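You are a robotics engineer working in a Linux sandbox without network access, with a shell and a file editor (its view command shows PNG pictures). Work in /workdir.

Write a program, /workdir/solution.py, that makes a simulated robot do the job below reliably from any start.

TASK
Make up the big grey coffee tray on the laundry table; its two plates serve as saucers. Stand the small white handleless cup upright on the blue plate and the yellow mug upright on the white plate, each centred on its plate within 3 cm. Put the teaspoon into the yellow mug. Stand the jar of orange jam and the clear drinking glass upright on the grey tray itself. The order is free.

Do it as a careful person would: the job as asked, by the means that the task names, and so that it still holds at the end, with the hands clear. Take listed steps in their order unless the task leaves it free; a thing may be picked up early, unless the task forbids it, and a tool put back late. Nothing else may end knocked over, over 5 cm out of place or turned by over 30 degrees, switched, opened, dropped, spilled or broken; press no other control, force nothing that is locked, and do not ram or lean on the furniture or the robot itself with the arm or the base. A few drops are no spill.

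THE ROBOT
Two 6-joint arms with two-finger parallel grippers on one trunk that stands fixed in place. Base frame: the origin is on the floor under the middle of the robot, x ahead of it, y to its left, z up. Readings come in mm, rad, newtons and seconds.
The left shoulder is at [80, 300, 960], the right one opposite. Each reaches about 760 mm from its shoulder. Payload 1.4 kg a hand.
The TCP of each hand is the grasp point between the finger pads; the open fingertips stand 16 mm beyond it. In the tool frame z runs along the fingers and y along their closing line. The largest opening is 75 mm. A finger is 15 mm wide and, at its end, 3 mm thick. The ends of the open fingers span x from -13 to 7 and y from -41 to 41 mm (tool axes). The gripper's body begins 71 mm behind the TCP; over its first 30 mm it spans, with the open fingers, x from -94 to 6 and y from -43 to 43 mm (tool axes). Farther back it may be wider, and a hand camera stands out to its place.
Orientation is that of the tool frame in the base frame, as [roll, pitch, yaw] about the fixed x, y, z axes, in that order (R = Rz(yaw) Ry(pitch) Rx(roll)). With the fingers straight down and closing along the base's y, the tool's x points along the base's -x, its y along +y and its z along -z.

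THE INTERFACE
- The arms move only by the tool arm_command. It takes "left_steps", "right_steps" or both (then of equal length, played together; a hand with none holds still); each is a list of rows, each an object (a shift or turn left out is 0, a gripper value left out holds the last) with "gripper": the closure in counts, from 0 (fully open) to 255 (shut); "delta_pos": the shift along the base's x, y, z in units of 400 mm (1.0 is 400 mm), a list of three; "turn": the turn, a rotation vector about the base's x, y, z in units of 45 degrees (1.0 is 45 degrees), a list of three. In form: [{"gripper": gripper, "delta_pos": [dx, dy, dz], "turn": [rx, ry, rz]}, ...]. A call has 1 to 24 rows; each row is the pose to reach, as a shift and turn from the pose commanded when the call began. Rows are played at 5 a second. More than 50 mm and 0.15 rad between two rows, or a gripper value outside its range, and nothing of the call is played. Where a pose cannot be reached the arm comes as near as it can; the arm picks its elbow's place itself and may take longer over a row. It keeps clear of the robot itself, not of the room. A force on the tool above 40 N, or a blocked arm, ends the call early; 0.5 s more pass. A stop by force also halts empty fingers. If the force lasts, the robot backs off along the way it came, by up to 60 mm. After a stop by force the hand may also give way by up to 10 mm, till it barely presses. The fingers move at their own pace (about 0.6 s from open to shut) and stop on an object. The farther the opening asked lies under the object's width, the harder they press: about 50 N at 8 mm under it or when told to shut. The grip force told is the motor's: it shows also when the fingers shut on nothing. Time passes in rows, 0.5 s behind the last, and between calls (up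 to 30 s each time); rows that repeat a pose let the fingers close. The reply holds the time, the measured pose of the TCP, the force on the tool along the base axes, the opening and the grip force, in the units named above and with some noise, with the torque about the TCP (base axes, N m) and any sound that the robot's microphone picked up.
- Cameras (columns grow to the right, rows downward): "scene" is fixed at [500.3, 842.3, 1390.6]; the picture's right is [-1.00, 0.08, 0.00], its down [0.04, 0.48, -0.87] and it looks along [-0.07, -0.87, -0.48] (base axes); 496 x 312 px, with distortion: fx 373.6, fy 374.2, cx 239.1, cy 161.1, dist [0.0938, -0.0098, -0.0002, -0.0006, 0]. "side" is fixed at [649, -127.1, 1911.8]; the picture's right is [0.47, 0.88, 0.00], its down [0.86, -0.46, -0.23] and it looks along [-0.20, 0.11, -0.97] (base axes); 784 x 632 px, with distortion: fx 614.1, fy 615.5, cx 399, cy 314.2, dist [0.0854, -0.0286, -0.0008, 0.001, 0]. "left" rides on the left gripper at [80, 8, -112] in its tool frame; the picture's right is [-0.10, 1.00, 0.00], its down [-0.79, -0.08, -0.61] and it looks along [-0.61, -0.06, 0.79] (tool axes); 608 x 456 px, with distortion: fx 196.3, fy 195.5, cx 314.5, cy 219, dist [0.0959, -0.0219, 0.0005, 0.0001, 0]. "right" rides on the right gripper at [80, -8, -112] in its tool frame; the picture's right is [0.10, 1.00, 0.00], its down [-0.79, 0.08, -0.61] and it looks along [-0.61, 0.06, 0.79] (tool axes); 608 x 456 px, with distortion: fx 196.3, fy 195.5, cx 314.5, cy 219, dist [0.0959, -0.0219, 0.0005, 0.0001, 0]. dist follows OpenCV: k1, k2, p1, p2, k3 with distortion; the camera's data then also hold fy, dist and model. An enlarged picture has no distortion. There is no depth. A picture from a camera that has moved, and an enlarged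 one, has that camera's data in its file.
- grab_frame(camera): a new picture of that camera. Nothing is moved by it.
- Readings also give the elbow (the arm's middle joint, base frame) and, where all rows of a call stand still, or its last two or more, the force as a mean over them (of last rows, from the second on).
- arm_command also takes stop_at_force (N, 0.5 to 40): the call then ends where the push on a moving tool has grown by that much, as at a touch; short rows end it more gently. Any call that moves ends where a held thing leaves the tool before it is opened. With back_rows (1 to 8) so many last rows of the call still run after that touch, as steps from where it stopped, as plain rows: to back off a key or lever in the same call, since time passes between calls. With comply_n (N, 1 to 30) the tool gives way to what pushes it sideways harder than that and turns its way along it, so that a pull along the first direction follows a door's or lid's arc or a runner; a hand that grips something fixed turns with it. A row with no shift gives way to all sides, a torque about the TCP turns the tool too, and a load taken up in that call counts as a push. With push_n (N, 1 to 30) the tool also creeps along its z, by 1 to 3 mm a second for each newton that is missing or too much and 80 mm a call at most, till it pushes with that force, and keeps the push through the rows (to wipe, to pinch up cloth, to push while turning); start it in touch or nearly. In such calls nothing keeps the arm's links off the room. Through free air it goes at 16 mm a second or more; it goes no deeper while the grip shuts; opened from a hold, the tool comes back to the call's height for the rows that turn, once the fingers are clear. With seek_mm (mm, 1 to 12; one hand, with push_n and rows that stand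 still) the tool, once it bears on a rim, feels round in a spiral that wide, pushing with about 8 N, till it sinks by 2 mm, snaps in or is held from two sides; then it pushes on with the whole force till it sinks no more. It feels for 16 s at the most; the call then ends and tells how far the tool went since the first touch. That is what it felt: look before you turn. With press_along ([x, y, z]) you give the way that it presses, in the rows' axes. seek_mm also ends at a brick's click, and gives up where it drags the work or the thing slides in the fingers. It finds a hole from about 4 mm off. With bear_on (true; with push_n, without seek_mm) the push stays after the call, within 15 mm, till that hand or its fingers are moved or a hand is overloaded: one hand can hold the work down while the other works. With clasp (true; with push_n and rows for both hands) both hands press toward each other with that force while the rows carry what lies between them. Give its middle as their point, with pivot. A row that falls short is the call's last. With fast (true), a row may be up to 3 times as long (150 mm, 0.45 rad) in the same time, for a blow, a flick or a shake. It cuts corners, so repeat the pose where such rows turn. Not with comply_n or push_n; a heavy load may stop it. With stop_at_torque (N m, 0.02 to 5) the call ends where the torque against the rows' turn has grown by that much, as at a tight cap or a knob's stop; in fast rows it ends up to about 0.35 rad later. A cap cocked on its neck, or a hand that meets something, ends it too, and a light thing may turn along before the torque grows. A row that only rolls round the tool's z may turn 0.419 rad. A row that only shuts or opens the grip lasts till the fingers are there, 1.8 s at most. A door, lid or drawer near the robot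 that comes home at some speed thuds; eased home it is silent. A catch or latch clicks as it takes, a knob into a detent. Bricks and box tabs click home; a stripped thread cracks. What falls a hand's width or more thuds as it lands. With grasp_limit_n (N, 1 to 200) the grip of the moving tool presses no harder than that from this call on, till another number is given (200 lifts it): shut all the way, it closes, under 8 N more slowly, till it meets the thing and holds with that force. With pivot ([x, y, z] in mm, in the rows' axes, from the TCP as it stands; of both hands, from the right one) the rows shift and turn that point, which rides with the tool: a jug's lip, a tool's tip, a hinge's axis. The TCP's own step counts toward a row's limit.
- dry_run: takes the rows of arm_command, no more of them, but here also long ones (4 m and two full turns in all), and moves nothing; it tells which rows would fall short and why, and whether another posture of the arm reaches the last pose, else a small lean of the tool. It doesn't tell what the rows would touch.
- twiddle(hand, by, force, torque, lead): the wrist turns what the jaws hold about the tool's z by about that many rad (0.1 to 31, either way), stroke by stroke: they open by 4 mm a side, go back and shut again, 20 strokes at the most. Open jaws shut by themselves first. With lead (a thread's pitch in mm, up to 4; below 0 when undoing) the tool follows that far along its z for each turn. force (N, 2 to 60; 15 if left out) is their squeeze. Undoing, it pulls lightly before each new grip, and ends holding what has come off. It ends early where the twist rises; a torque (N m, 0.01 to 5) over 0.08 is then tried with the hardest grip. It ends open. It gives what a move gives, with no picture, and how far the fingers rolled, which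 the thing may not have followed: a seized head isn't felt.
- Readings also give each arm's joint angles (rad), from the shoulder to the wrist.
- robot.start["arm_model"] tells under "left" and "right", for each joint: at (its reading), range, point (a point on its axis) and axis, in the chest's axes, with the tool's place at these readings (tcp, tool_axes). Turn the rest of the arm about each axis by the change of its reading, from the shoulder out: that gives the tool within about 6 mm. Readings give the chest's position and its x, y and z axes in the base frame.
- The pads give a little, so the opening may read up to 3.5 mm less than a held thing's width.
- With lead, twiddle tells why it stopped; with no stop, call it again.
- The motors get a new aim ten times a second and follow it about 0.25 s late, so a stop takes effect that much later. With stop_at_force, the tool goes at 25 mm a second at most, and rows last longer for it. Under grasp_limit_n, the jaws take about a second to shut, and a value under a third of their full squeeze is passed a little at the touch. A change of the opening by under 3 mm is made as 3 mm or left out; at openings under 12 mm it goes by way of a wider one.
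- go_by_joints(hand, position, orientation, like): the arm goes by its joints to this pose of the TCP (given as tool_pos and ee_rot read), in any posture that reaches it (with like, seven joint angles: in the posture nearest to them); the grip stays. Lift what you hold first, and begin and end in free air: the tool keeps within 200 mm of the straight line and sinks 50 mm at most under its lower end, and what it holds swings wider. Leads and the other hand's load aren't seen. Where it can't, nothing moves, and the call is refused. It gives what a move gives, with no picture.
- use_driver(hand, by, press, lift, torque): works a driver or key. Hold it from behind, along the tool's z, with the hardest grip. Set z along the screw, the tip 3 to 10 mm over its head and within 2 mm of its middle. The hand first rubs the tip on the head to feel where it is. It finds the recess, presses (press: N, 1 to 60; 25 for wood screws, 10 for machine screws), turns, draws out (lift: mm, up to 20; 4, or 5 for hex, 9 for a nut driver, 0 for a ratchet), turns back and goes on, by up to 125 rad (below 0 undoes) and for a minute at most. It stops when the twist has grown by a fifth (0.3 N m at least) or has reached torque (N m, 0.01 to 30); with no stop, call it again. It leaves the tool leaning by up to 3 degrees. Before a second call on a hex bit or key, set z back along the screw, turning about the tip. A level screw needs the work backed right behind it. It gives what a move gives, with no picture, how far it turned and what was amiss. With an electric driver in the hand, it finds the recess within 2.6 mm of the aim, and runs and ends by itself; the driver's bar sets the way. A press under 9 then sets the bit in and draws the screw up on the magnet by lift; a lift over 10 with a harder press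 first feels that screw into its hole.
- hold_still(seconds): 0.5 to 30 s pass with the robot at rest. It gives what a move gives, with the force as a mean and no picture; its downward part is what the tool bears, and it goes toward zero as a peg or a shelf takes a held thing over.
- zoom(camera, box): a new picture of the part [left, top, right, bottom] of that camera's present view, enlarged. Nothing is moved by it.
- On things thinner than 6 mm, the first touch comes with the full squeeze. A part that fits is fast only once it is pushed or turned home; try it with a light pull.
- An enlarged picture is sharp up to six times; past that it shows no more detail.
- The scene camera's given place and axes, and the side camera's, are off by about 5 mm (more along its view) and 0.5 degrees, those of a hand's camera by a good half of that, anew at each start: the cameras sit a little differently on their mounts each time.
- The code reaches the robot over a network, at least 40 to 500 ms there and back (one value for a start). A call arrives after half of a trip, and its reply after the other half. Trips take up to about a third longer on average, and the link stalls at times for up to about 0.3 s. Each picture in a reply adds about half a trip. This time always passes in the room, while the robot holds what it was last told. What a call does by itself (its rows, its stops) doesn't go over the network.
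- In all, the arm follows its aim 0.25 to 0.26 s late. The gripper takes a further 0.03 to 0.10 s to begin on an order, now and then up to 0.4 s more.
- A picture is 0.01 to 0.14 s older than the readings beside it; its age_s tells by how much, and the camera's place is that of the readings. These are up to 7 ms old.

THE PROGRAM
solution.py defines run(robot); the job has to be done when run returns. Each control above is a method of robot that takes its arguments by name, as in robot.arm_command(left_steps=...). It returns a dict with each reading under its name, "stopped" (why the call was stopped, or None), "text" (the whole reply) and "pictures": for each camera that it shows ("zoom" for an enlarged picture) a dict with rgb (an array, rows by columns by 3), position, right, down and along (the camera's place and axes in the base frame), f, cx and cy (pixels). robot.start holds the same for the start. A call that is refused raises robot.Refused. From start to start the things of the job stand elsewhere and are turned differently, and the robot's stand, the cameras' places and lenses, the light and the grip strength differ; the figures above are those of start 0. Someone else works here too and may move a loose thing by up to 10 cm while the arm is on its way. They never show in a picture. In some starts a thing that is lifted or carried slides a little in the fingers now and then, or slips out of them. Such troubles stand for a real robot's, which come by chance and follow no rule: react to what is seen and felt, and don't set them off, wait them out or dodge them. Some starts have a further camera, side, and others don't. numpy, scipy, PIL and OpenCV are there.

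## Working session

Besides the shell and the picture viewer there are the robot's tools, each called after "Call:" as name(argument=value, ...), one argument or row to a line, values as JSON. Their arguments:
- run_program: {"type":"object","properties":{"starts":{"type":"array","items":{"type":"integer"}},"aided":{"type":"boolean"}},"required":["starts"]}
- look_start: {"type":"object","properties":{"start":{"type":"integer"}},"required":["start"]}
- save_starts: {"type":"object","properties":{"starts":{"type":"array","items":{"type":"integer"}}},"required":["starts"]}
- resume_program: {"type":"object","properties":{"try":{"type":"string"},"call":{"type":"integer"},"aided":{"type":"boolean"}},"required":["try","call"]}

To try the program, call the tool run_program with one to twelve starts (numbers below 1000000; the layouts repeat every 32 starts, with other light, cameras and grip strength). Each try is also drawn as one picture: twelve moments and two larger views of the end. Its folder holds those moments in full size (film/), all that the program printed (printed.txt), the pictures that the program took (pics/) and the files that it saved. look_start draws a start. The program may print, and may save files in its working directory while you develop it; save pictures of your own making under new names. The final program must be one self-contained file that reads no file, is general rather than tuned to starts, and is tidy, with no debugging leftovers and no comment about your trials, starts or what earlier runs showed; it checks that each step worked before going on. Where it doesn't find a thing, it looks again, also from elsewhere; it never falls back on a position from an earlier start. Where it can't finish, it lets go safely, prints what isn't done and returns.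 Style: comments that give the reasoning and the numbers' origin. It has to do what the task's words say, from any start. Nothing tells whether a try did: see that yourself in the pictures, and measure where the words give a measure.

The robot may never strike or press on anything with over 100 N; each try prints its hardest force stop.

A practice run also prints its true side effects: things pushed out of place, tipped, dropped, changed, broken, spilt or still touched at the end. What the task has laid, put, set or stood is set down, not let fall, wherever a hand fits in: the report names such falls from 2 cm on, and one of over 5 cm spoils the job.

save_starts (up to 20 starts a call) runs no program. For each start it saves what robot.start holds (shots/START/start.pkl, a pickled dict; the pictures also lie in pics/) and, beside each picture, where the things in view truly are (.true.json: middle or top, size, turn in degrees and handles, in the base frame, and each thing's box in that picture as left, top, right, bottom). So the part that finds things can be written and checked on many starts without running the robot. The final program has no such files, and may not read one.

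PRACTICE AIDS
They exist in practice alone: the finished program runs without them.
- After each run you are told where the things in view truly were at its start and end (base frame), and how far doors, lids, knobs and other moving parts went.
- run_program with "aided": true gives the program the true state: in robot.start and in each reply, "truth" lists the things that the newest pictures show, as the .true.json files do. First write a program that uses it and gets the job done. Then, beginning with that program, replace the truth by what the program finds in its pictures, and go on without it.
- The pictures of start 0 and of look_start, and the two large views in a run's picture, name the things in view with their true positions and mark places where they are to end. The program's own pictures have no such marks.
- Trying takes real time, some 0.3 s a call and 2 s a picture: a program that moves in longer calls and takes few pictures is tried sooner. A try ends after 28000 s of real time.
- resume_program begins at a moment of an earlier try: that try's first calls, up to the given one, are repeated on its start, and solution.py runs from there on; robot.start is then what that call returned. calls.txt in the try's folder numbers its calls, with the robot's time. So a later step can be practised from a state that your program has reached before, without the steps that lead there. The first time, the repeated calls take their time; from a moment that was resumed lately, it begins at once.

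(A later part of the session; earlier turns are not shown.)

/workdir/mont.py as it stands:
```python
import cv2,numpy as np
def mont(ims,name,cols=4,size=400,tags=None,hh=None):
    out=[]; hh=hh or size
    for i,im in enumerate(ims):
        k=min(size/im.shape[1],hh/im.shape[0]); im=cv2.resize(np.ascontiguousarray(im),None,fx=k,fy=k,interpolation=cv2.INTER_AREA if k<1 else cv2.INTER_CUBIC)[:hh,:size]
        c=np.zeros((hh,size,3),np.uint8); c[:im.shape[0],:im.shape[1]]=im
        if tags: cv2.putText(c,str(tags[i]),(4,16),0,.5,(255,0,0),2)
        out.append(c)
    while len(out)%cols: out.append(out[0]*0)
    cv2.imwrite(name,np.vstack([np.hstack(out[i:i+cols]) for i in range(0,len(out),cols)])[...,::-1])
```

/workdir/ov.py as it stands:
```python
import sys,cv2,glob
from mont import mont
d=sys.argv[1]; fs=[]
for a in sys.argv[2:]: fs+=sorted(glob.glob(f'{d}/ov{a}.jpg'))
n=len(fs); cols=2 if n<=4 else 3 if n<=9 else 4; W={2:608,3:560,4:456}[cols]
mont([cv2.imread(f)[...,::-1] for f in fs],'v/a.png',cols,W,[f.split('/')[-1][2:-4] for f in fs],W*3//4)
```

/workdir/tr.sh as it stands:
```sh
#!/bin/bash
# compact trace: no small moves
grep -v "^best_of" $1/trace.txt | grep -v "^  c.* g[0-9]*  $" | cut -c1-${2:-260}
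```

Call:
run_program(
  starts=[64,65,66,67,69,70,71,72],
  aided=true,
)

```text
start 64: the program ran to its end; ended at 801 s after 572 calls; force stops 0; side effects: none; picture: runs/019_start64/film.png
truly, at the start (base frame, mm): small cup middle [591.0, -356.0, 899.0], turned 20.0 degrees; plate middle [630.0, -166.0, 875.0], turned 90.0 degrees; mug middle [532.0, 370.0, 901.0], turned 90.0 degrees; plate middle [630.0, 46.0, 875.0], turned 90.0 degrees; teaspoon middle [450.0, -60.0, 871.0], turned 90.0 degrees; apricot jam jar middle [471.0, 233.0, 911.0], turned 151.0 degrees; drip tray top [570.0, -60.0, 864.0], turned 90.0 degrees; drinking glass middle [584.0, 249.0, 913.0], turned -165.0 degrees; lid middle [471.0, 233.0, 959.0], turned 151.0 degrees; drip tray middle [570.0, -60.0, 869.0], turned 90.0 degrees; rolled sports sock pair middle [712.0, -347.0, 883.0]; coin middle [700.0, -470.0, 861.0], turned 90.0 degrees; denim patch middle [733.0, 352.0, 861.0], its own corners [[673.0, 438.0, 862.0], [662.0, 280.0, 862.0], [789.0, 268.0, 863.0], [800.0, 426.0, 861.0]], 100% lying open
truly, at the end (base frame, mm): small cup middle [633.0, -167.0, 908.0], turned -6.0 degrees; plate middle [631.0, -166.0, 875.0], turned 90.0 degrees; mug middle [637.0, 64.0, 910.0], turned 83.0 degrees; plate middle [635.0, 46.0, 875.0], turned 90.0 degrees; teaspoon middle [562.0, 2.0, 887.0], turned 176.0 degrees; apricot jam jar middle [494.0, 83.0, 915.0], turned 131.0 degrees; drip tray top [572.0, -60.0, 864.0], turned 90.0 degrees; drinking glass middle [464.0, -214.0, 917.0], turned 155.0 degrees; lid middle [494.0, 83.0, 963.0], turned 131.0 degrees
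truly, parts that move: button press lever turns from -55 (shut) to 0 (open) degrees: -55 at the start, -55 to -55 on the way, -55 at the end; bobbin winder slider slides from 0 (shut) to 30 (open) mm: 0 at the start, 0 to 0 on the way, 0 at the end; thread drawer slides from 0 (shut) to 368 (open) mm: 0 at the start, 0 to 0 on the way, 0 at the end; sewing machine handwheel turns from 0 (shut) to 360 (open) degrees: 0 at the start, 0 to 0 on the way, 0 at the end; ultrasonic start button slides from 0 (shut) to 4 (open) mm: -0 at the start, -0 to -0 on the way, -0 at the end; ultrasonic cleaner lid turns from 0 (shut) to 100 (open) degrees: -0 at the start, -0 to -0 on the way, -0 at the end; peg drawer slides from 0 (shut) to 368 (open) mm: 0 at the start, 0 to 0 on the way, 0 at the end
Trouble: induced drop
Trouble: the fingers do not hold the mug
Trouble: induced drop
Trouble: the fingers do not hold the spoon
Trouble: the spoon is not seen where it should be
Trouble: the spoon is not seen where it should be
Trouble: the spoon is not seen where it should be
Trouble: the spoon is not seen where it should be
Trouble: the right arm stopped: stopped in row 5 (right hand): the held thing left the tool; the commanded pose is now the measured one
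Trouble: the fingers do not hold the cup
Trouble: induced drop
Trouble: the fingers do not hold the jar
Trouble: held like this, the jar does not get to its place
Trouble: the left arm stopped: stopped in row 5 (left hand): the held thing left the tool; the commanded pose is now the measured one
Trouble: held like this, the jar does not get to its place
Trouble: held like this, the jar does not get to its place
Trouble: held like this, the jar does not get to its place
Trouble: held like this, the jar does not get to its place
Trouble: held like this, the jar does not get to its place
Trouble: held like this, the jar does not get to its place
Trouble: induced drop
Trouble: the fingers do not hold the glass
Not done: the spoon (mug), the jar (tray)

start 65: the program ran to its end; ended at 833 s after 519 calls; force stops 0; side effects: none; picture: runs/019_start65/film.png
truly, at the start (base frame, mm): small cup middle [598.0, -457.0, 899.0], turned 134.0 degrees; plate middle [630.0, -166.0, 875.0], turned 90.0 degrees; mug middle [584.0, 392.0, 901.0], turned 90.0 degrees; plate middle [630.0, 46.0, 875.0], turned 90.0 degrees; teaspoon middle [450.0, -60.0, 871.0], turned 90.0 degrees; apricot jam jar middle [410.0, 280.0, 911.0], turned -167.0 degrees; drip tray top [570.0, -60.0, 864.0], turned 90.0 degrees; drinking glass middle [616.0, 225.0, 913.0], turned 5.0 degrees; lid middle [410.0, 280.0, 959.0], turned -167.0 degrees; coin middle [700.0, -470.0, 861.0], turned 90.0 degrees; brass bangle middle [720.0, 495.0, 870.0], turned 90.0 degrees; thread drawer middle [623.0, 540.0, 668.0], slid to 0.0 (shut 0.0, open 368.0); denim patch middle [733.0, 352.0, 861.0], its own corners [[673.0, 438.0, 862.0], [662.0, 280.0, 862.0], [789.0, 268.0, 863.0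], [800.0, 426.0, 861.0]], 100% lying open; notions tray middle [720.0, 520.0, 880.0], turned -90.0 degrees; peg drawer middle [623.0, -600.0, 668.0], slid to 0.0 (shut 0.0, open 368.0); rolled sports sock pair middle [712.0, -347.0, 883.0]
truly, at the end (base frame, mm): small cup middle [633.0, -162.0, 908.0], turned -177.0 degrees; plate middle [631.0, -163.0, 875.0], turned 90.0 degrees; mug middle [655.0, 52.0, 910.0], turned 1.0 degrees; plate middle [634.0, 50.0, 875.0], turned 92.0 degrees; teaspoon middle [661.0, 39.0, 939.0], turned 151.0 degrees; apricot jam jar middle [467.0, 86.0, 915.0], turned 167.0 degrees; drip tray top [572.0, -56.0, 864.0], turned 89.0 degrees; drinking glass middle [460.0, -210.0, 917.0], turned -48.0 degrees; lid middle [467.0, 86.0, 963.0], turned 167.0 degrees
truly, parts that move: thread drawer slides from 0 (shut) to 368 (open) mm: 0 at the start, 0 to 0 on the way, 0 at the end; peg drawer slides from 0 (shut) to 368 (open) mm: 0 at the start, 0 to 0 on the way, 0 at the end; bobbin winder slider slides from 0 (shut) to 30 (open) mm: 0 at the start, 0 to 0 on the way, 0 at the end; button press lever turns from -55 (shut) to 0 (open) degrees: -55 at the start, -55 to -55 on the way, -55 at the end; ultrasonic start button slides from 0 (shut) to 4 (open) mm: -0 at the start, -0 to -0 on the way, -0 at the end; ultrasonic cleaner lid turns from 0 (shut) to 100 (open) degrees: -0 at the start, -0 to -0 on the way, -0 at the end
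Trouble: induced drop
Trouble: the fingers do not hold the mug
Trouble: induced drop
Trouble: the fingers do not hold the spoon
Trouble: induced drop
Trouble: the fingers do not hold the cup
Trouble: induced drop
Trouble: the fingers do not hold the jar
Trouble: the jar is not seen where it should be
Trouble: the jar is not seen where it should be
Trouble: the jar is not seen where it should be
Trouble: the jar is not seen where it should be
Trouble: induced drop
Trouble: the fingers do not hold the glass
Not done: the jar (tray)

start 66: the simulator could not run this start; take another

start 67: the program ran to its end; ended at 752 s after 482 calls; force stops 0; side effects: blank was pushed out of place; picture: runs/019_start67/film.png
truly, at the start (base frame, mm): small cup middle [431.0, -396.0, 899.0], turned -41.0 degrees; plate middle [580.0, -166.0, 875.0], turned 90.0 degrees; mug middle [495.0, 385.0, 901.0], turned 90.0 degrees; plate middle [580.0, 46.0, 875.0], turned 90.0 degrees; teaspoon middle [400.0, -60.0, 871.0], turned 90.0 degrees; apricot jam jar middle [401.0, 257.0, 911.0], turned -3.0 degrees; drip tray top [520.0, -60.0, 864.0], turned 90.0 degrees; drinking glass middle [508.0, 245.0, 913.0], turned 8.0 degrees; lid middle [401.0, 257.0, 959.0], turned -3.0 degrees; coin middle [650.0, -470.0, 861.0], turned 90.0 degrees; denim patch middle [683.0, 352.0, 861.0], its own corners [[623.0, 438.0, 862.0], [612.0, 280.0, 862.0], [739.0, 268.0, 863.0], [750.0, 426.0, 861.0]], 100% lying open; thread drawer middle [573.0, 540.0, 668.0], slid to 0.0 (shut 0.0, open 368.0); peg drawer middle [573.0, -600.0, 668.0], slid to 0.0 (shut 0.0, open 368.0); brass bangle middle [670.0, 495.0, 870.0], turned 90.0 degrees; rolled sports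 sock pair middle [662.0, -347.0, 883.0]; notions tray middle [670.0, 520.0, 880.0], turned -90.0 degrees
truly, at the end (base frame, mm): small cup middle [608.0, -184.0, 908.0], turned -5.0 degrees; plate middle [606.0, -185.0, 875.0], turned 88.0 degrees; mug middle [604.0, 43.0, 910.0], turned 112.0 degrees; plate middle [612.0, 27.0, 875.0], turned 88.0 degrees; teaspoon middle [503.0, 63.0, 872.0], turned -140.0 degrees; apricot jam jar middle [439.0, -174.0, 915.0], turned -47.0 degrees; drip tray top [550.0, -77.0, 864.0], turned 88.0 degrees; drinking glass middle [441.0, -53.0, 917.0], turned -67.0 degrees; lid middle [439.0, -174.0, 963.0], turned -47.0 degrees
truly, parts that move: thread drawer slides from 0 (shut) to 368 (open) mm: 0 at the start, 0 to 0 on the way, 0 at the end; peg drawer slides from 0 (shut) to 368 (open) mm: 0 at the start, 0 to 0 on the way, 0 at the end; bobbin winder slider slides from 0 (shut) to 30 (open) mm: 0 at the start, 0 to 0 on the way, 0 at the end; button press lever turns from -55 (shut) to 0 (open) degrees: -55 at the start, -55 to -55 on the way, -55 at the end; ultrasonic start button slides from 0 (shut) to 4 (open) mm: -0 at the start, -0 to -0 on the way, -0 at the end; ultrasonic cleaner lid turns from 0 (shut) to 100 (open) degrees: -0 at the start, -0 to -0 on the way, -0 at the end
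Trouble: the left arm stopped: stopped in row 4 (left hand): the held thing left the tool; the commanded pose is now the measured one
Trouble: the fingers do not hold the mug
Trouble: induced drop
Trouble: the fingers do not hold the spoon
Trouble: the fingers do not hold the spoon
Trouble: the spoon is not seen where it should be
Trouble: no grip on the spoon is within reach
Trouble: the spoon is not seen where it should be
Trouble: induced drop
Trouble: the fingers do not hold the cup
Trouble: induced drop
Trouble: the fingers do not hold the jar
Trouble: induced drop
Trouble: the fingers do not hold the glass
Not done: the spoon (mug)

start 69: the program ran to its end; ended at 914 s after 667 calls; force stops 0; side effects: jam jar tipped; cup tipped; jam jar was dropped, not set down; cup was dropped, not set down; mug was let fall 11 cm into its place; picture: runs/019_start69/film.png
truly, at the start (base frame, mm): small cup middle [531.0, -415.0, 899.0], turned 85.0 degrees; plate middle [630.0, -166.0, 875.0], turned 90.0 degrees; mug middle [492.0, 410.0, 901.0], turned 90.0 degrees; plate middle [630.0, 46.0, 875.0], turned 90.0 degrees; teaspoon middle [450.0, -60.0, 871.0], turned 90.0 degrees; apricot jam jar middle [464.0, 232.0, 911.0], turned -63.0 degrees; drip tray top [570.0, -60.0, 864.0], turned 90.0 degrees; drinking glass middle [570.0, 220.0, 913.0], turned 90.0 degrees; lid middle [464.0, 232.0, 959.0], turned -63.0 degrees; coin middle [700.0, -470.0, 861.0], turned 90.0 degrees; peg drawer middle [623.0, -600.0, 668.0], slid to 0.0 (shut 0.0, open 368.0); rolled sports sock pair middle [712.0, -347.0, 883.0]; denim patch middle [733.0, 352.0, 861.0], its own corners [[673.0, 438.0, 862.0], [662.0, 280.0, 862.0], [789.0, 268.0,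 863.0], [800.0, 426.0, 861.0]], 100% lying open; drip tray middle [570.0, -60.0, 869.0], turned 90.0 degrees
truly, at the end (base frame, mm): small cup middle [531.0, -415.0, 899.0], turned 85.0 degrees; plate middle [630.0, -166.0, 875.0], turned 90.0 degrees; mug middle [767.0, 234.0, 889.0], turned 85.0 degrees; plate middle [617.0, 45.0, 875.0], turned 93.0 degrees; teaspoon middle [449.0, -61.0, 874.0], turned 96.0 degrees; apricot jam jar middle [451.0, -11.0, 908.0], turned -75.0 degrees; drip tray top [570.0, -60.0, 864.0], turned 90.0 degrees; drinking glass middle [570.0, 220.0, 913.0], turned 90.0 degrees; lid middle [406.0, -26.0, 919.0], turned -75.0 degrees
truly, parts that move: peg drawer slides from 0 (shut) to 368 (open) mm: 0 at the start, 0 to 0 on the way, 0 at the end; bobbin winder slider slides from 0 (shut) to 30 (open) mm: 0 at the start, 0 to 0 on the way, 0 at the end; thread drawer slides from 0 (shut) to 368 (open) mm: 0 at the start, 0 to 0 on the way, 0 at the end; button press lever turns from -55 (shut) to 0 (open) degrees: -55 at the start, -55 to -55 on the way, -55 at the end; ultrasonic start button slides from 0 (shut) to 4 (open) mm: -0 at the start, -0 to -0 on the way, -0 at the end
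Trouble: induced drop
Trouble: the fingers do not hold the mug
Trouble: no grip on the mug is within reach
Trouble: no grip on the mug is within reach
Trouble: no grip on the mug is within reach
Trouble: no grip on the mug is within reach
Trouble: the spoon is not seen where it should be
Trouble: the spoon is not seen where it should be
Trouble: the spoon is not seen where it should be
Trouble: the spoon is not seen where it should be
Trouble: the spoon is not seen where it should be
Trouble: the cup is not seen where it should be
Trouble: the cup is not seen where it should be
Trouble: the cup is not seen where it should be
Trouble: the cup is not seen where it should be
Trouble: the cup is not seen where it should be
Trouble: induced drop
Trouble: the fingers do not hold the jar
Trouble: the jar is not seen where it should be
Trouble: the jar is not seen where it should be
Trouble: the jar is not seen where it should be
Trouble: the jar is not seen where it should be
Trouble: the glass is not seen where it should be
Trouble: the glass is not seen where it should be
Trouble: the glass is not seen where it should be
Trouble: the glass is not seen where it should be
Trouble: the glass is not seen where it should be
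Not done: the mug (white plate), the spoon (mug), the cup (blue plate), the jar (tray), the glass (tray)

start 70: the program ran to its end; ended at 1011 s after 765 calls; force stops 0; side effects: cup tipped; cup was dropped, not set down; mug was let fall 7 cm into its place; picture: runs/019_start70/film.png
truly, at the start (base frame, mm): small cup middle [424.0, -417.0, 899.0], turned 158.0 degrees; plate middle [580.0, -216.0, 875.0], turned 90.0 degrees; mug middle [554.0, 446.0, 901.0], turned 90.0 degrees; plate middle [580.0, -4.0, 875.0], turned 90.0 degrees; teaspoon middle [400.0, -110.0, 871.0], turned 90.0 degrees; apricot jam jar middle [372.0, 253.0, 911.0], turned 26.0 degrees; drip tray top [520.0, -110.0, 864.0], turned 90.0 degrees; drinking glass middle [500.0, 222.0, 913.0], turned -35.0 degrees; lid middle [372.0, 253.0, 959.0], turned 26.0 degrees; brass bangle middle [670.0, 445.0, 870.0], turned 90.0 degrees; notions tray middle [670.0, 470.0, 880.0], turned -90.0 degrees; thread drawer middle [573.0, 490.0, 668.0], slid to 0.0 (shut 0.0, open 368.0); denim patch middle [683.0, 302.0, 861.0], its own corners [[623.0, 388.0, 862.0], [612.0, 230.0, 862.0], [739.0, 218.0, 863.0], [750.0, 376.0, 861.0]], 100% lying open; steel bobbin middle [670.0, 590.0, 869.0], turned -90.0 degrees; steel bobbin middle [670.0, 630.0, 869.0], turned -90.0 degrees; coin middle [650.0, -520.0, 861.0], turned 90.0 degrees
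truly, at the end (base frame, mm): small cup middle [424.0, -417.0, 899.0], turned 158.0 degrees; plate middle [581.0, -218.0, 875.0], turned 90.0 degrees; mug middle [695.0, 242.0, 889.0], turned 80.0 degrees; plate middle [581.0, -6.0, 875.0], turned 90.0 degrees; teaspoon middle [379.0, -106.0, 871.0], turned 106.0 degrees; apricot jam jar middle [391.0, 234.0, 911.0], turned 18.0 degrees; drip tray top [521.0, -112.0, 864.0], turned 90.0 degrees; drinking glass middle [411.0, 45.0, 917.0], turned -64.0 degrees; lid middle [391.0, 234.0, 959.0], turned 18.0 degrees; drip tray middle [521.0, -112.0, 869.0], turned 90.0 degrees
truly, parts that move: thread drawer slides from 0 (shut) to 368 (open) mm: 0 at the start, 0 to 0 on the way, 0 at the end; bobbin winder slider slides from 0 (shut) to 30 (open) mm: 0 at the start, 0 to 0 on the way, 0 at the end; button press lever turns from -55 (shut) to 0 (open) degrees: -55 at the start, -55 to -55 on the way, -55 at the end; ultrasonic start button slides from 0 (shut) to 4 (open) mm: -0 at the start, -0 to -0 on the way, -0 at the end; peg drawer slides from 0 (shut) to 368 (open) mm: 0 at the start, 0 to 0 on the way, 0 at the end
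Trouble: induced drop
Trouble: the fingers do not hold the mug
Trouble: no grip on the mug is within reach
Trouble: no grip on the mug is within reach
Trouble: no grip on the mug is within reach
Trouble: no grip on the mug is within reach
Trouble: the spoon is not seen where it should be
Trouble: the spoon is not seen where it should be
Trouble: the spoon is not seen where it should be
Trouble: the spoon is not seen where it should be
Trouble: the spoon is not seen where it should be
Trouble: the cup is not seen where it should be
Trouble: the cup is not seen where it should be
Trouble: the cup is not seen where it should be
Trouble: the cup is not seen where it should be
Trouble: the cup is not seen where it should be
Trouble: induced drop
Trouble: the fingers do not hold the jar
Trouble: the jar is not seen where it should be
Trouble: the jar is not seen where it should be
Trouble: the jar is not seen where it should be
Trouble: the jar does not come to stand
Trouble: the jar is not seen where it should be
Trouble: the jar is not seen where it should be
Trouble: the jar is not seen where it should be
Trouble: the jar is not seen where it should be
Trouble: induced drop
Trouble: the fingers do not hold the glass
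Not done: the mug (white plate), the spoon (mug), the cup (blue plate), the jar (tray)

start 71: the program ran to its end; ended at 675 s after 469 calls; force stops 0; side effects: none; picture: runs/019_start71/film.png
truly, at the start (base frame, mm): small cup middle [566.0, -401.0, 899.0], turned 158.0 degrees; plate middle [630.0, -166.0, 875.0], turned 90.0 degrees; mug middle [519.0, 413.0, 901.0], turned 90.0 degrees; plate middle [630.0, 46.0, 875.0], turned 90.0 degrees; teaspoon middle [450.0, -60.0, 871.0], turned 90.0 degrees; apricot jam jar middle [413.0, 253.0, 911.0], turned -111.0 degrees; drip tray top [570.0, -60.0, 864.0], turned 90.0 degrees; drinking glass middle [559.0, 233.0, 913.0], turned 171.0 degrees; lid middle [413.0, 253.0, 959.0], turned -111.0 degrees; brass bangle middle [720.0, 495.0, 870.0], turned 90.0 degrees; coin middle [700.0, -470.0, 861.0], turned 90.0 degrees; thread drawer middle [623.0, 540.0, 668.0], slid to 0.0 (shut 0.0, open 368.0); denim patch middle [733.0, 352.0, 861.0], its own corners [[673.0, 438.0, 862.0], [662.0, 280.0, 862.0], [789.0, 268.0, 863.0], [800.0, 426.0, 861.0]], 100% lying open; notions tray middle [720.0, 520.0, 880.0], turned -90.0 degrees; peg drawer middle [623.0, -600.0, 668.0], slid to 0.0 (shut 0.0, open 368.0); rolled sports sock pair middle [712.0, -347.0, 883.0]
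truly, at the end (base frame, mm): small cup middle [669.0, -159.0, 908.0], turned -154.0 degrees; plate middle [669.0, -163.0, 875.0], turned 93.0 degrees; mug middle [677.0, 54.0, 910.0], turned 22.0 degrees; plate middle [656.0, 49.0, 875.0], turned 93.0 degrees; teaspoon middle [577.0, 3.0, 885.0], turned -174.0 degrees; apricot jam jar middle [485.0, -73.0, 915.0], turned -139.0 degrees; drip tray top [601.0, -61.0, 864.0], turned 94.0 degrees; drinking glass middle [484.0, 90.0, 917.0], turned -13.0 degrees; lid middle [485.0, -73.0, 963.0], turned -139.0 degrees
truly, parts that move: thread drawer slides from 0 (shut) to 368 (open) mm: 0 at the start, 0 to 0 on the way, 0 at the end; peg drawer slides from 0 (shut) to 368 (open) mm: 0 at the start, 0 to 0 on the way, 0 at the end; bobbin winder slider slides from 0 (shut) to 30 (open) mm: 0 at the start, 0 to 0 on the way, 0 at the end; button press lever turns from -55 (shut) to 0 (open) degrees: -55 at the start, -55 to -55 on the way, -55 at the end; ultrasonic start button slides from 0 (shut) to 4 (open) mm: -0 at the start, -0 to -0 on the way, -0 at the end; ultrasonic cleaner lid turns from 0 (shut) to 100 (open) degrees: -0 at the start, -0 to -0 on the way, -0 at the end
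Trouble: induced drop
Trouble: the fingers do not hold the mug
Trouble: induced drop
Trouble: the fingers do not hold the spoon
Trouble: the spoon is not seen where it should be
Trouble: the spoon is not seen where it should be
Trouble: the spoon is not seen where it should be
Trouble: the spoon is not seen where it should be
Trouble: induced drop
Trouble: the fingers do not hold the cup
Trouble: induced drop
Trouble: the fingers do not hold the jar
Trouble: induced drop
Trouble: the fingers do not hold the glass
Not done: the spoon (mug)

start 72: the program ran to its end; ended at 706 s after 615 calls; force stops 0; side effects: jam jar tipped; cup tipped; cup was dropped, not set down; mug was let fall 9 cm into its place; picture: runs/019_start72/film.png
truly, at the start (base frame, mm): small cup middle [491.0, -379.0, 899.0], turned 118.0 degrees; plate middle [630.0, -166.0, 875.0], turned 90.0 degrees; mug middle [609.0, 401.0, 901.0], turned 90.0 degrees; plate middle [630.0, 46.0, 875.0], turned 90.0 degrees; teaspoon middle [450.0, -60.0, 871.0], turned 90.0 degrees; apricot jam jar middle [413.0, 294.0, 911.0], turned -110.0 degrees; drip tray top [570.0, -60.0, 864.0], turned 90.0 degrees; drinking glass middle [557.0, 261.0, 913.0], turned 52.0 degrees; lid middle [413.0, 294.0, 959.0], turned -110.0 degrees; coin middle [700.0, -470.0, 861.0], turned 90.0 degrees; thread drawer middle [623.0, 540.0, 668.0], slid to 0.0 (shut 0.0, open 368.0); brass bangle middle [720.0, 495.0, 870.0], turned 90.0 degrees; peg drawer middle [623.0, -600.0, 668.0], slid to 0.0 (shut 0.0, open 368.0); notions tray middle [720.0, 520.0, 880.0], turned -90.0 degrees; denim patch middle [733.0, 352.0, 861.0], its own corners [[673.0, 438.0, 862.0], [662.0, 280.0, 862.0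], [789.0, 268.0, 863.0], [800.0, 426.0, 861.0]], 100% lying open; rolled sports sock pair middle [712.0, -347.0, 883.0]
truly, at the end (base frame, mm): small cup middle [491.0, -379.0, 899.0], turned 118.0 degrees; plate middle [630.0, -166.0, 875.0], turned 90.0 degrees; mug middle [756.0, 337.0, 889.0], turned 108.0 degrees; plate middle [638.0, 44.0, 875.0], turned 90.0 degrees; teaspoon middle [450.0, -60.0, 871.0], turned 90.0 degrees; apricot jam jar middle [649.0, 38.0, 906.0], turned -113.0 degrees; drip tray top [570.0, -60.0, 864.0], turned 90.0 degrees; drinking glass middle [474.0, 89.0, 917.0], turned 44.0 degrees
truly, parts that move: thread drawer slides from 0 (shut) to 368 (open) mm: 0 at the start, 0 to 0 on the way, 0 at the end; peg drawer slides from 0 (shut) to 368 (open) mm: 0 at the start, 0 to 0 on the way, 0 at the end; bobbin winder slider slides from 0 (shut) to 30 (open) mm: 0 at the start, 0 to 0 on the way, 0 at the end; button press lever turns from -55 (shut) to 0 (open) degrees: -55 at the start, -55 to -55 on the way, -55 at the end; ultrasonic start button slides from 0 (shut) to 4 (open) mm: -0 at the start, -0 to -0 on the way, -0 at the end
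Trouble: induced drop
Trouble: the fingers do not hold the mug
Trouble: no grip on the mug is within reach
Trouble: no grip on the mug is within reach
Trouble: no grip on the mug is within reach
Trouble: no grip on the mug is within reach
Trouble: the spoon is not seen where it should be
Trouble: the spoon is not seen where it should be
Trouble: the spoon is not seen where it should be
Trouble: the spoon is not seen where it should be
Trouble: the spoon is not seen where it should be
Trouble: the cup is not seen where it should be
Trouble: the cup is not seen where it should be
Trouble: the cup is not seen where it should be
Trouble: the cup is not seen where it should be
Trouble: the cup is not seen where it should be
Trouble: induced drop
Trouble: the fingers do not hold the jar
Trouble: no grip on the jar is within reach
Trouble: no grip on the jar is within reach
Trouble: no grip on the jar is within reach
Trouble: no grip on the jar is within reach
Trouble: the glass is not seen where it should be
Trouble: induced drop
Trouble: the fingers do not hold the glass
Trouble: the glass is not seen where it should be
Trouble: the fingers do not hold the glass
Not done: the mug (white plate), the spoon (mug), the cup (blue plate), the jar (tray)
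```

```bash
cd /workdir && grep -h "^DROP" runs/019_*/trace.txt | sort; ./tr.sh runs/019_start69 230 | sed -n 1,60p
```

```text
DROP cup row 3/14 at [ -34. -267.   61.] low 59
DROP cup row 4/14 at [  51. -250.   74.] low 71
DROP cup row 6/17 at [  50. -262.   61.] low 59
DROP glass row 18/21 at [-101.   17.   60.] low 59
DROP glass row 19/22 at [-100.    0.   63.] low 61
DROP glass row 2/10 at [-34. 254.  44.] low 43
DROP glass row 2/12 at [-27. 286.  48.] low 45
DROP glass row 6/10 at [-86. 170.  47.] low 46
DROP glass row 6/16 at [-35. 160.  57.] low 56
DROP jar row 10/17 at [-52.  72.  85.] low 80
DROP jar row 13/17 at [-87.  53.  62.] low 59
DROP jar row 15/18 at [-33.  -8.  77.] low 72
DROP jar row 16/20 at [-16.  12.  89.] low 84
DROP jar row 2/24 at [-100.  286.   77.] low 73
DROP jar row 3/18 at [-94. 241.  72.] low 69
DROP jar row 5/22 at [-89. 279.  73.] low 71
DROP mug row 14/25 at [ 97. 268.  98.] low 93
DROP mug row 19/31 at [118. 235. 105.] low 101
DROP mug row 2/23 at [-15. 410. 116.] low 109
DROP mug row 21/25 at [ 69. 127.  86.] low 82
DROP mug row 24/27 at [ 78. 110.  80.] low 76
DROP mug row 8/20 at [ 98. 292. 106.] low 102
DROP spoon row 12/40 at [-65.  56.  79.] low 74
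DROP spoon row 20/34 at [  3.  75. 112.] low 61
DROP spoon row 21/35 at [  5.  80. 115.] low 64
DROP spoon row 38/39 at [ 59. 110. 191.] low 122
look#0 None n=14: blue 1.02; white 1.14; tray 0.96; mug 1.04[6,-2,0]; jar 1.07[5,-2,2]; cup 0.92[2,-2,0]; glass 0.93[5,-2,0]; spoon 1.08[4,-1,0]
plan right mug 1 0 0 -1.25 -1.25
plan left mug 1 50 280 1.0 1.0
look#1 left n=1: mug 0.81[5,-1,0]; glass 0.56[4,-2,0]
look#2 left n=1: mug 1.09[6,-1,0]; jar 0.97[4,-2,2]; glass 0.60[4,-2,0]
look#3 left n=5: white 1.08; mug 1.16[6,-1,0]; jar 0.97[4,-2,2]; glass 0.81[4,-2,0]; spoon 0.88[4,-1,0]
miss [-0.05 -1.35 -1.38]
width mug 7.4
look#4 left n=1: mug 1.15[4,0,0] HELD tilt 2.5(2) at [57.0, 32.0, 50.0]; jar 0.95[4,-2,2]; glass 0.75[4,-2,0]
put [633.75  42.94 868.5 ] 1.0
  c39 t54 l rows21 [162.7, -214.0, 61.5] pos[673.3, 148.5, 1042.6] F[2.0, -0.8, 0.8] w16.3 g0  heard: thud
DROP mug row 19/31 at [118. 235. 105.] low 101
TROUBLE induced drop
TROUBLE the fingers do not hold the mug
look#5 None n=14: blue 1.02; white 1.14; tray 0.95; mug 1.20[4,-2,-1]; jar 1.05[3,-2,2]; cup 0.91[1,-2,0]; glass 0.94[3,-2,0]; spoon 1.09[3,-1,0]
plan right mug 1 55 336 -1.25 -1.25
plan left mug 1 60 296 -2.16 -2.16
plan right mug 1 55 336 -1.25 -1.25
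plan left mug 1 60 296 -2.16 -2.16
TROUBLE no grip on the mug is within reach
look#6 None n=14: blue 1.02; white 1.15; tray 0.92; mug 1.20[4,-2,-1]; jar 1.04[3,-2,2]; cup 0.91[2,-2,0]; glass 0.91[3,-2,0]; spoon 1.02[3,-1,0]
plan right mug 1 55 336 -1.26 -1.26
plan left mug 1 60 296 -2.14 -2.14
plan right mug 1 55 336 -1.26 -1.26
plan left mug 1 60 296 -2.14 -2.14
TROUBLE no grip on the mug is within reach
look#7 None n=14: blue 1.02; white 1.15; tray 0.94; mug 1.20[4,-3,-1]; jar 1.04[4,-3,2]; cup 0.91[2,-3,0]; glass 0.92[4,-3,0]; spoon 1.02[3,-1,0]
plan right mug 1 55 336 -1.27 -1.27
plan left mug 1 60 296 -2.15 -2.15
plan right mug 1 55 336 -1.27 -1.27
plan left mug 1 60 296 -2.15 -2.15
TROUBLE no grip on the mug is within reach
look#8 None n=14: blue 1.02; white 1.16; tray 0.95; mug 1.20[5,-4,-1]; jar 1.05[4,-4,2]; cup 0.92[2,-4,0]; glass 0.94[4,-4,0]; spoon 1.05[3,-2,0]
plan right mug 1 55 336 -1.27 -1.27
plan left mug 1 60 296 -2.2 -2.2
plan right mug 1 55 336 -1.27 -1.27
plan left mug 1 60 296 -2.2 -2.2
TROUBLE no grip on the mug is within reach
look#9 None n=14: blue 1.02; white 1.15; tray 0.95; mug 1.21[5,-4,-1]; jar 1.04[4,-4,2]; cup 0.92[2,-4,0]; glass 0.94[4,-4,0]; spoon 1.06[4,-2,0]
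plan right spoon mug 180 -42 -8 -0.04 0.0
plan left spoon mug 180 30 32 0.55 1.52
look#10 left n=6: blue 0.57!LOST; white 0.88; tray 0.63; jar 1.06[4,-4,2]; cup 0.74[2,-4,0]; glass 1.27[4,-4,0]; spoon 0.63[2,0,0]
look#11 left n=6: blue 0.46!LOST; white 0.63; jar 1.12[4,-4,2]; spoon 0.26!LOST[2,0,0]
TROUBLE the spoon is not seen where it should be
look#12 None n=14: blue 1.02; white 1.15; tray 0.95; mug 1.21[5,-4,-1]; jar 1.06[4,-4,2]; cup 0.92[1,-4,0]; glass 0.94[4,-4,0]; spoon 1.07[3,-3,0]
plan right spoon mug 180 -42 -8 -0.04 0.0
plan left spoon mug 180 30 32 0.51 1.54
look#13 left n=6: blue 0.57!LOST; white 0.89; tray 0.63; jar 1.05[4,-4,2]; cup 0.73[1,-4,0]; glass 1.23[4,-4,0]; spoon 0.62[1,-3,0]
look#14 left n=6: blue 0.46!LOST; white 0.63; jar 1.16[4,-4,2]; spoon 0.26!LOST[1,-3,0]
TROUBLE the spoon is not seen where it should be
look#15 None n=14: blue 1.02; white 1.15; tray 0.95; mug 1.20[5,-4,-1]; jar 1.06[4,-4,2]; cup 0.92[1,-4,0]; glass 0.94[4,-4,0]; spoon 1.07[3,-3,0]
plan right spoon mug 180 -42 -8 -0.04 0.0
plan left spoon mug 180 30 32 0.5 1.52
look#16 left n=6: blue 0.57!LOST; white 0.89; tray 0.63; jar 1.12[4,-4,2]; cup 0.74[1,-4,0]; glass 1.25[4,-4,0]; spoon 0.61[1,-3,0]
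look#17 left n=6: blue 0.47!LOST; white 0.62; jar 1.19[4,-4,2]; spoon 0.28!LOST[1,-3,0]
TROUBLE the spoon is not seen where it should be
look#18 None n=14: blue 1.02; white 1.15; tray 0.96; mug 1.21[5,-4,-1]; jar 1.06[4,-4,2]; cup 0.92[1,-4,0]; glass 0.94[4,-4,0]; spoon 1.08[4,-3,0]
plan right spoon mug 180 -42 -8 -0.04 0.0
plan left spoon mug 180 30 32 0.55 1.46
look#19 left n=6: blue 0.58!LOST; white 0.90; tray 0.63; jar 1.11[4,-4,2]; cup 0.73[1,-4,0]; glass 1.24[4,-4,0]; spoon 0.61[1,-3,0]
```

```bash
cd /workdir && ./tr.sh runs/019_start69 200 | sed -n 70,100p; python3 ov.py runs/019_start69 10_4 10_5 10_0 26_0 26_1 26_4
```

```text
plan right cup -1 40 0 1.0 1.0
plan left cup 1 0 0 -1.28 -1.28
look#25 right n=5: blue 0.62; white 1.02; tray 0.79; mug 1.14[6,-5,0]; jar 1.10[5,-4,2]; cup 0.57!LOST[1,-4,0]; glass 1.09[5,-5,0]; spoon 1.12[4,-3,0]
TROUBLE the cup is not seen where it should be
look#26 None n=14: blue 1.02; white 1.14; tray 0.93; mug 1.18[6,-5,0]; jar 1.04[5,-5,2]; cup 0.91[1,-5,1]; glass 0.88[5,-5,0]; spoon 1.01[4,-2,0]
plan right cup -1 35 0 1.0 1.0
plan left cup 1 0 0 -1.28 -1.28
look#27 right n=5: blue 0.71; white 1.12; tray 0.67; mug 1.12[6,-5,0]; jar 1.31[5,-5,2]; cup 0.54!LOST[1,-5,1]; glass 1.25[5,-5,0]; spoon 0.74[4,-3,0]
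TROUBLE the cup is not seen where it should be
look#28 None n=14: blue 1.02; white 1.14; tray 0.93; mug 1.17[6,-6,0]; jar 1.03[6,-5,2]; cup 0.91[1,-5,1]; glass 0.91[6,-5,0]; spoon 1.00[4,-2,0]
plan right cup -1 35 352 1.0 1.0
plan left cup 1 0 0 -1.28 -1.28
look#29 right n=5: blue 0.78; white 1.15; tray 0.69; jar 1.29[5,-5,2]; cup 0.55!LOST[1,-5,1]; glass 1.24[5,-5,0]; spoon 0.78[4,-3,0]
TROUBLE the cup is not seen where it should be
look#30 None n=14: blue 1.02; white 1.14; tray 0.92; mug 1.17[6,-7,0]; jar 1.02[6,-5,2]; cup 0.91[0,-5,1]; glass 0.89[5,-6,0]; spoon 1.01[4,-3,0]
plan right cup -1 35 0 1.0 1.0
plan left cup 1 0 0 -1.28 -1.28
look#31 right n=5: blue 0.78; white 1.16; tray 0.70; mug 1.09[6,-7,1]; jar 1.29[5,-5,2]; cup 0.52!LOST[0,-5,1]; glass 1.23[5,-6,0]; spoon 0.80[4,-3,0]
TROUBLE the cup is not seen where it should be
look#32 None n=14: blue 1.02; white 1.15; tray 0.93; mug 1.17[6,-7,0]; jar 1.02[6,-5,2]; cup 0.90[0,-5,1]; glass 0.90[6,-6,0]; spoon 1.04[4,-3,0]
plan right cup -1 35 0 1.0 1.0
plan left cup 1 0 0 -1.28 -1.28
look#33 right n=5: blue 0.68; white 1.06; tray 0.46; mug 1.09[6,-7,1]; cup 0.47!LOST[0,-5,1]; spoon 0.84[4,-3,0]
TROUBLE the cup is not seen where it should be
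look#34 None n=14: blue 1.02; white 1.14; tray 0.93; mug 1.17[6,-8,0]; jar 1.03[6,-6,2]; cup 0.88[0,-5,1]; glass 0.91[6,-6,0]; spoon 1.03[4,-3,0]
plan right jar 1 60 56 1.0 1.0
plan left jar 1 45 352 1.0 1.0
look#35 left n=5: blue 0.96; white 1.15; mug 1.15[6,-8,0]; jar 1.08[6,-6,2]; glass 0.80[7,-7,0]; spoon 0.56[4,-3,0]
look#36 left n=5: blue 0.96; white 1.14; mug 1.12[6,-8,1]; jar 1.08[7,-5,2]; glass 0.75[7,-7,1]; spoon 0.17[4,-3,0]
look#37 left n=1: blue 1.01; white 1.27; jar 1.01[6,-5,2]; glass 0.56[7,-7,1]
miss [ 2.68  0.97 -0.04]
```

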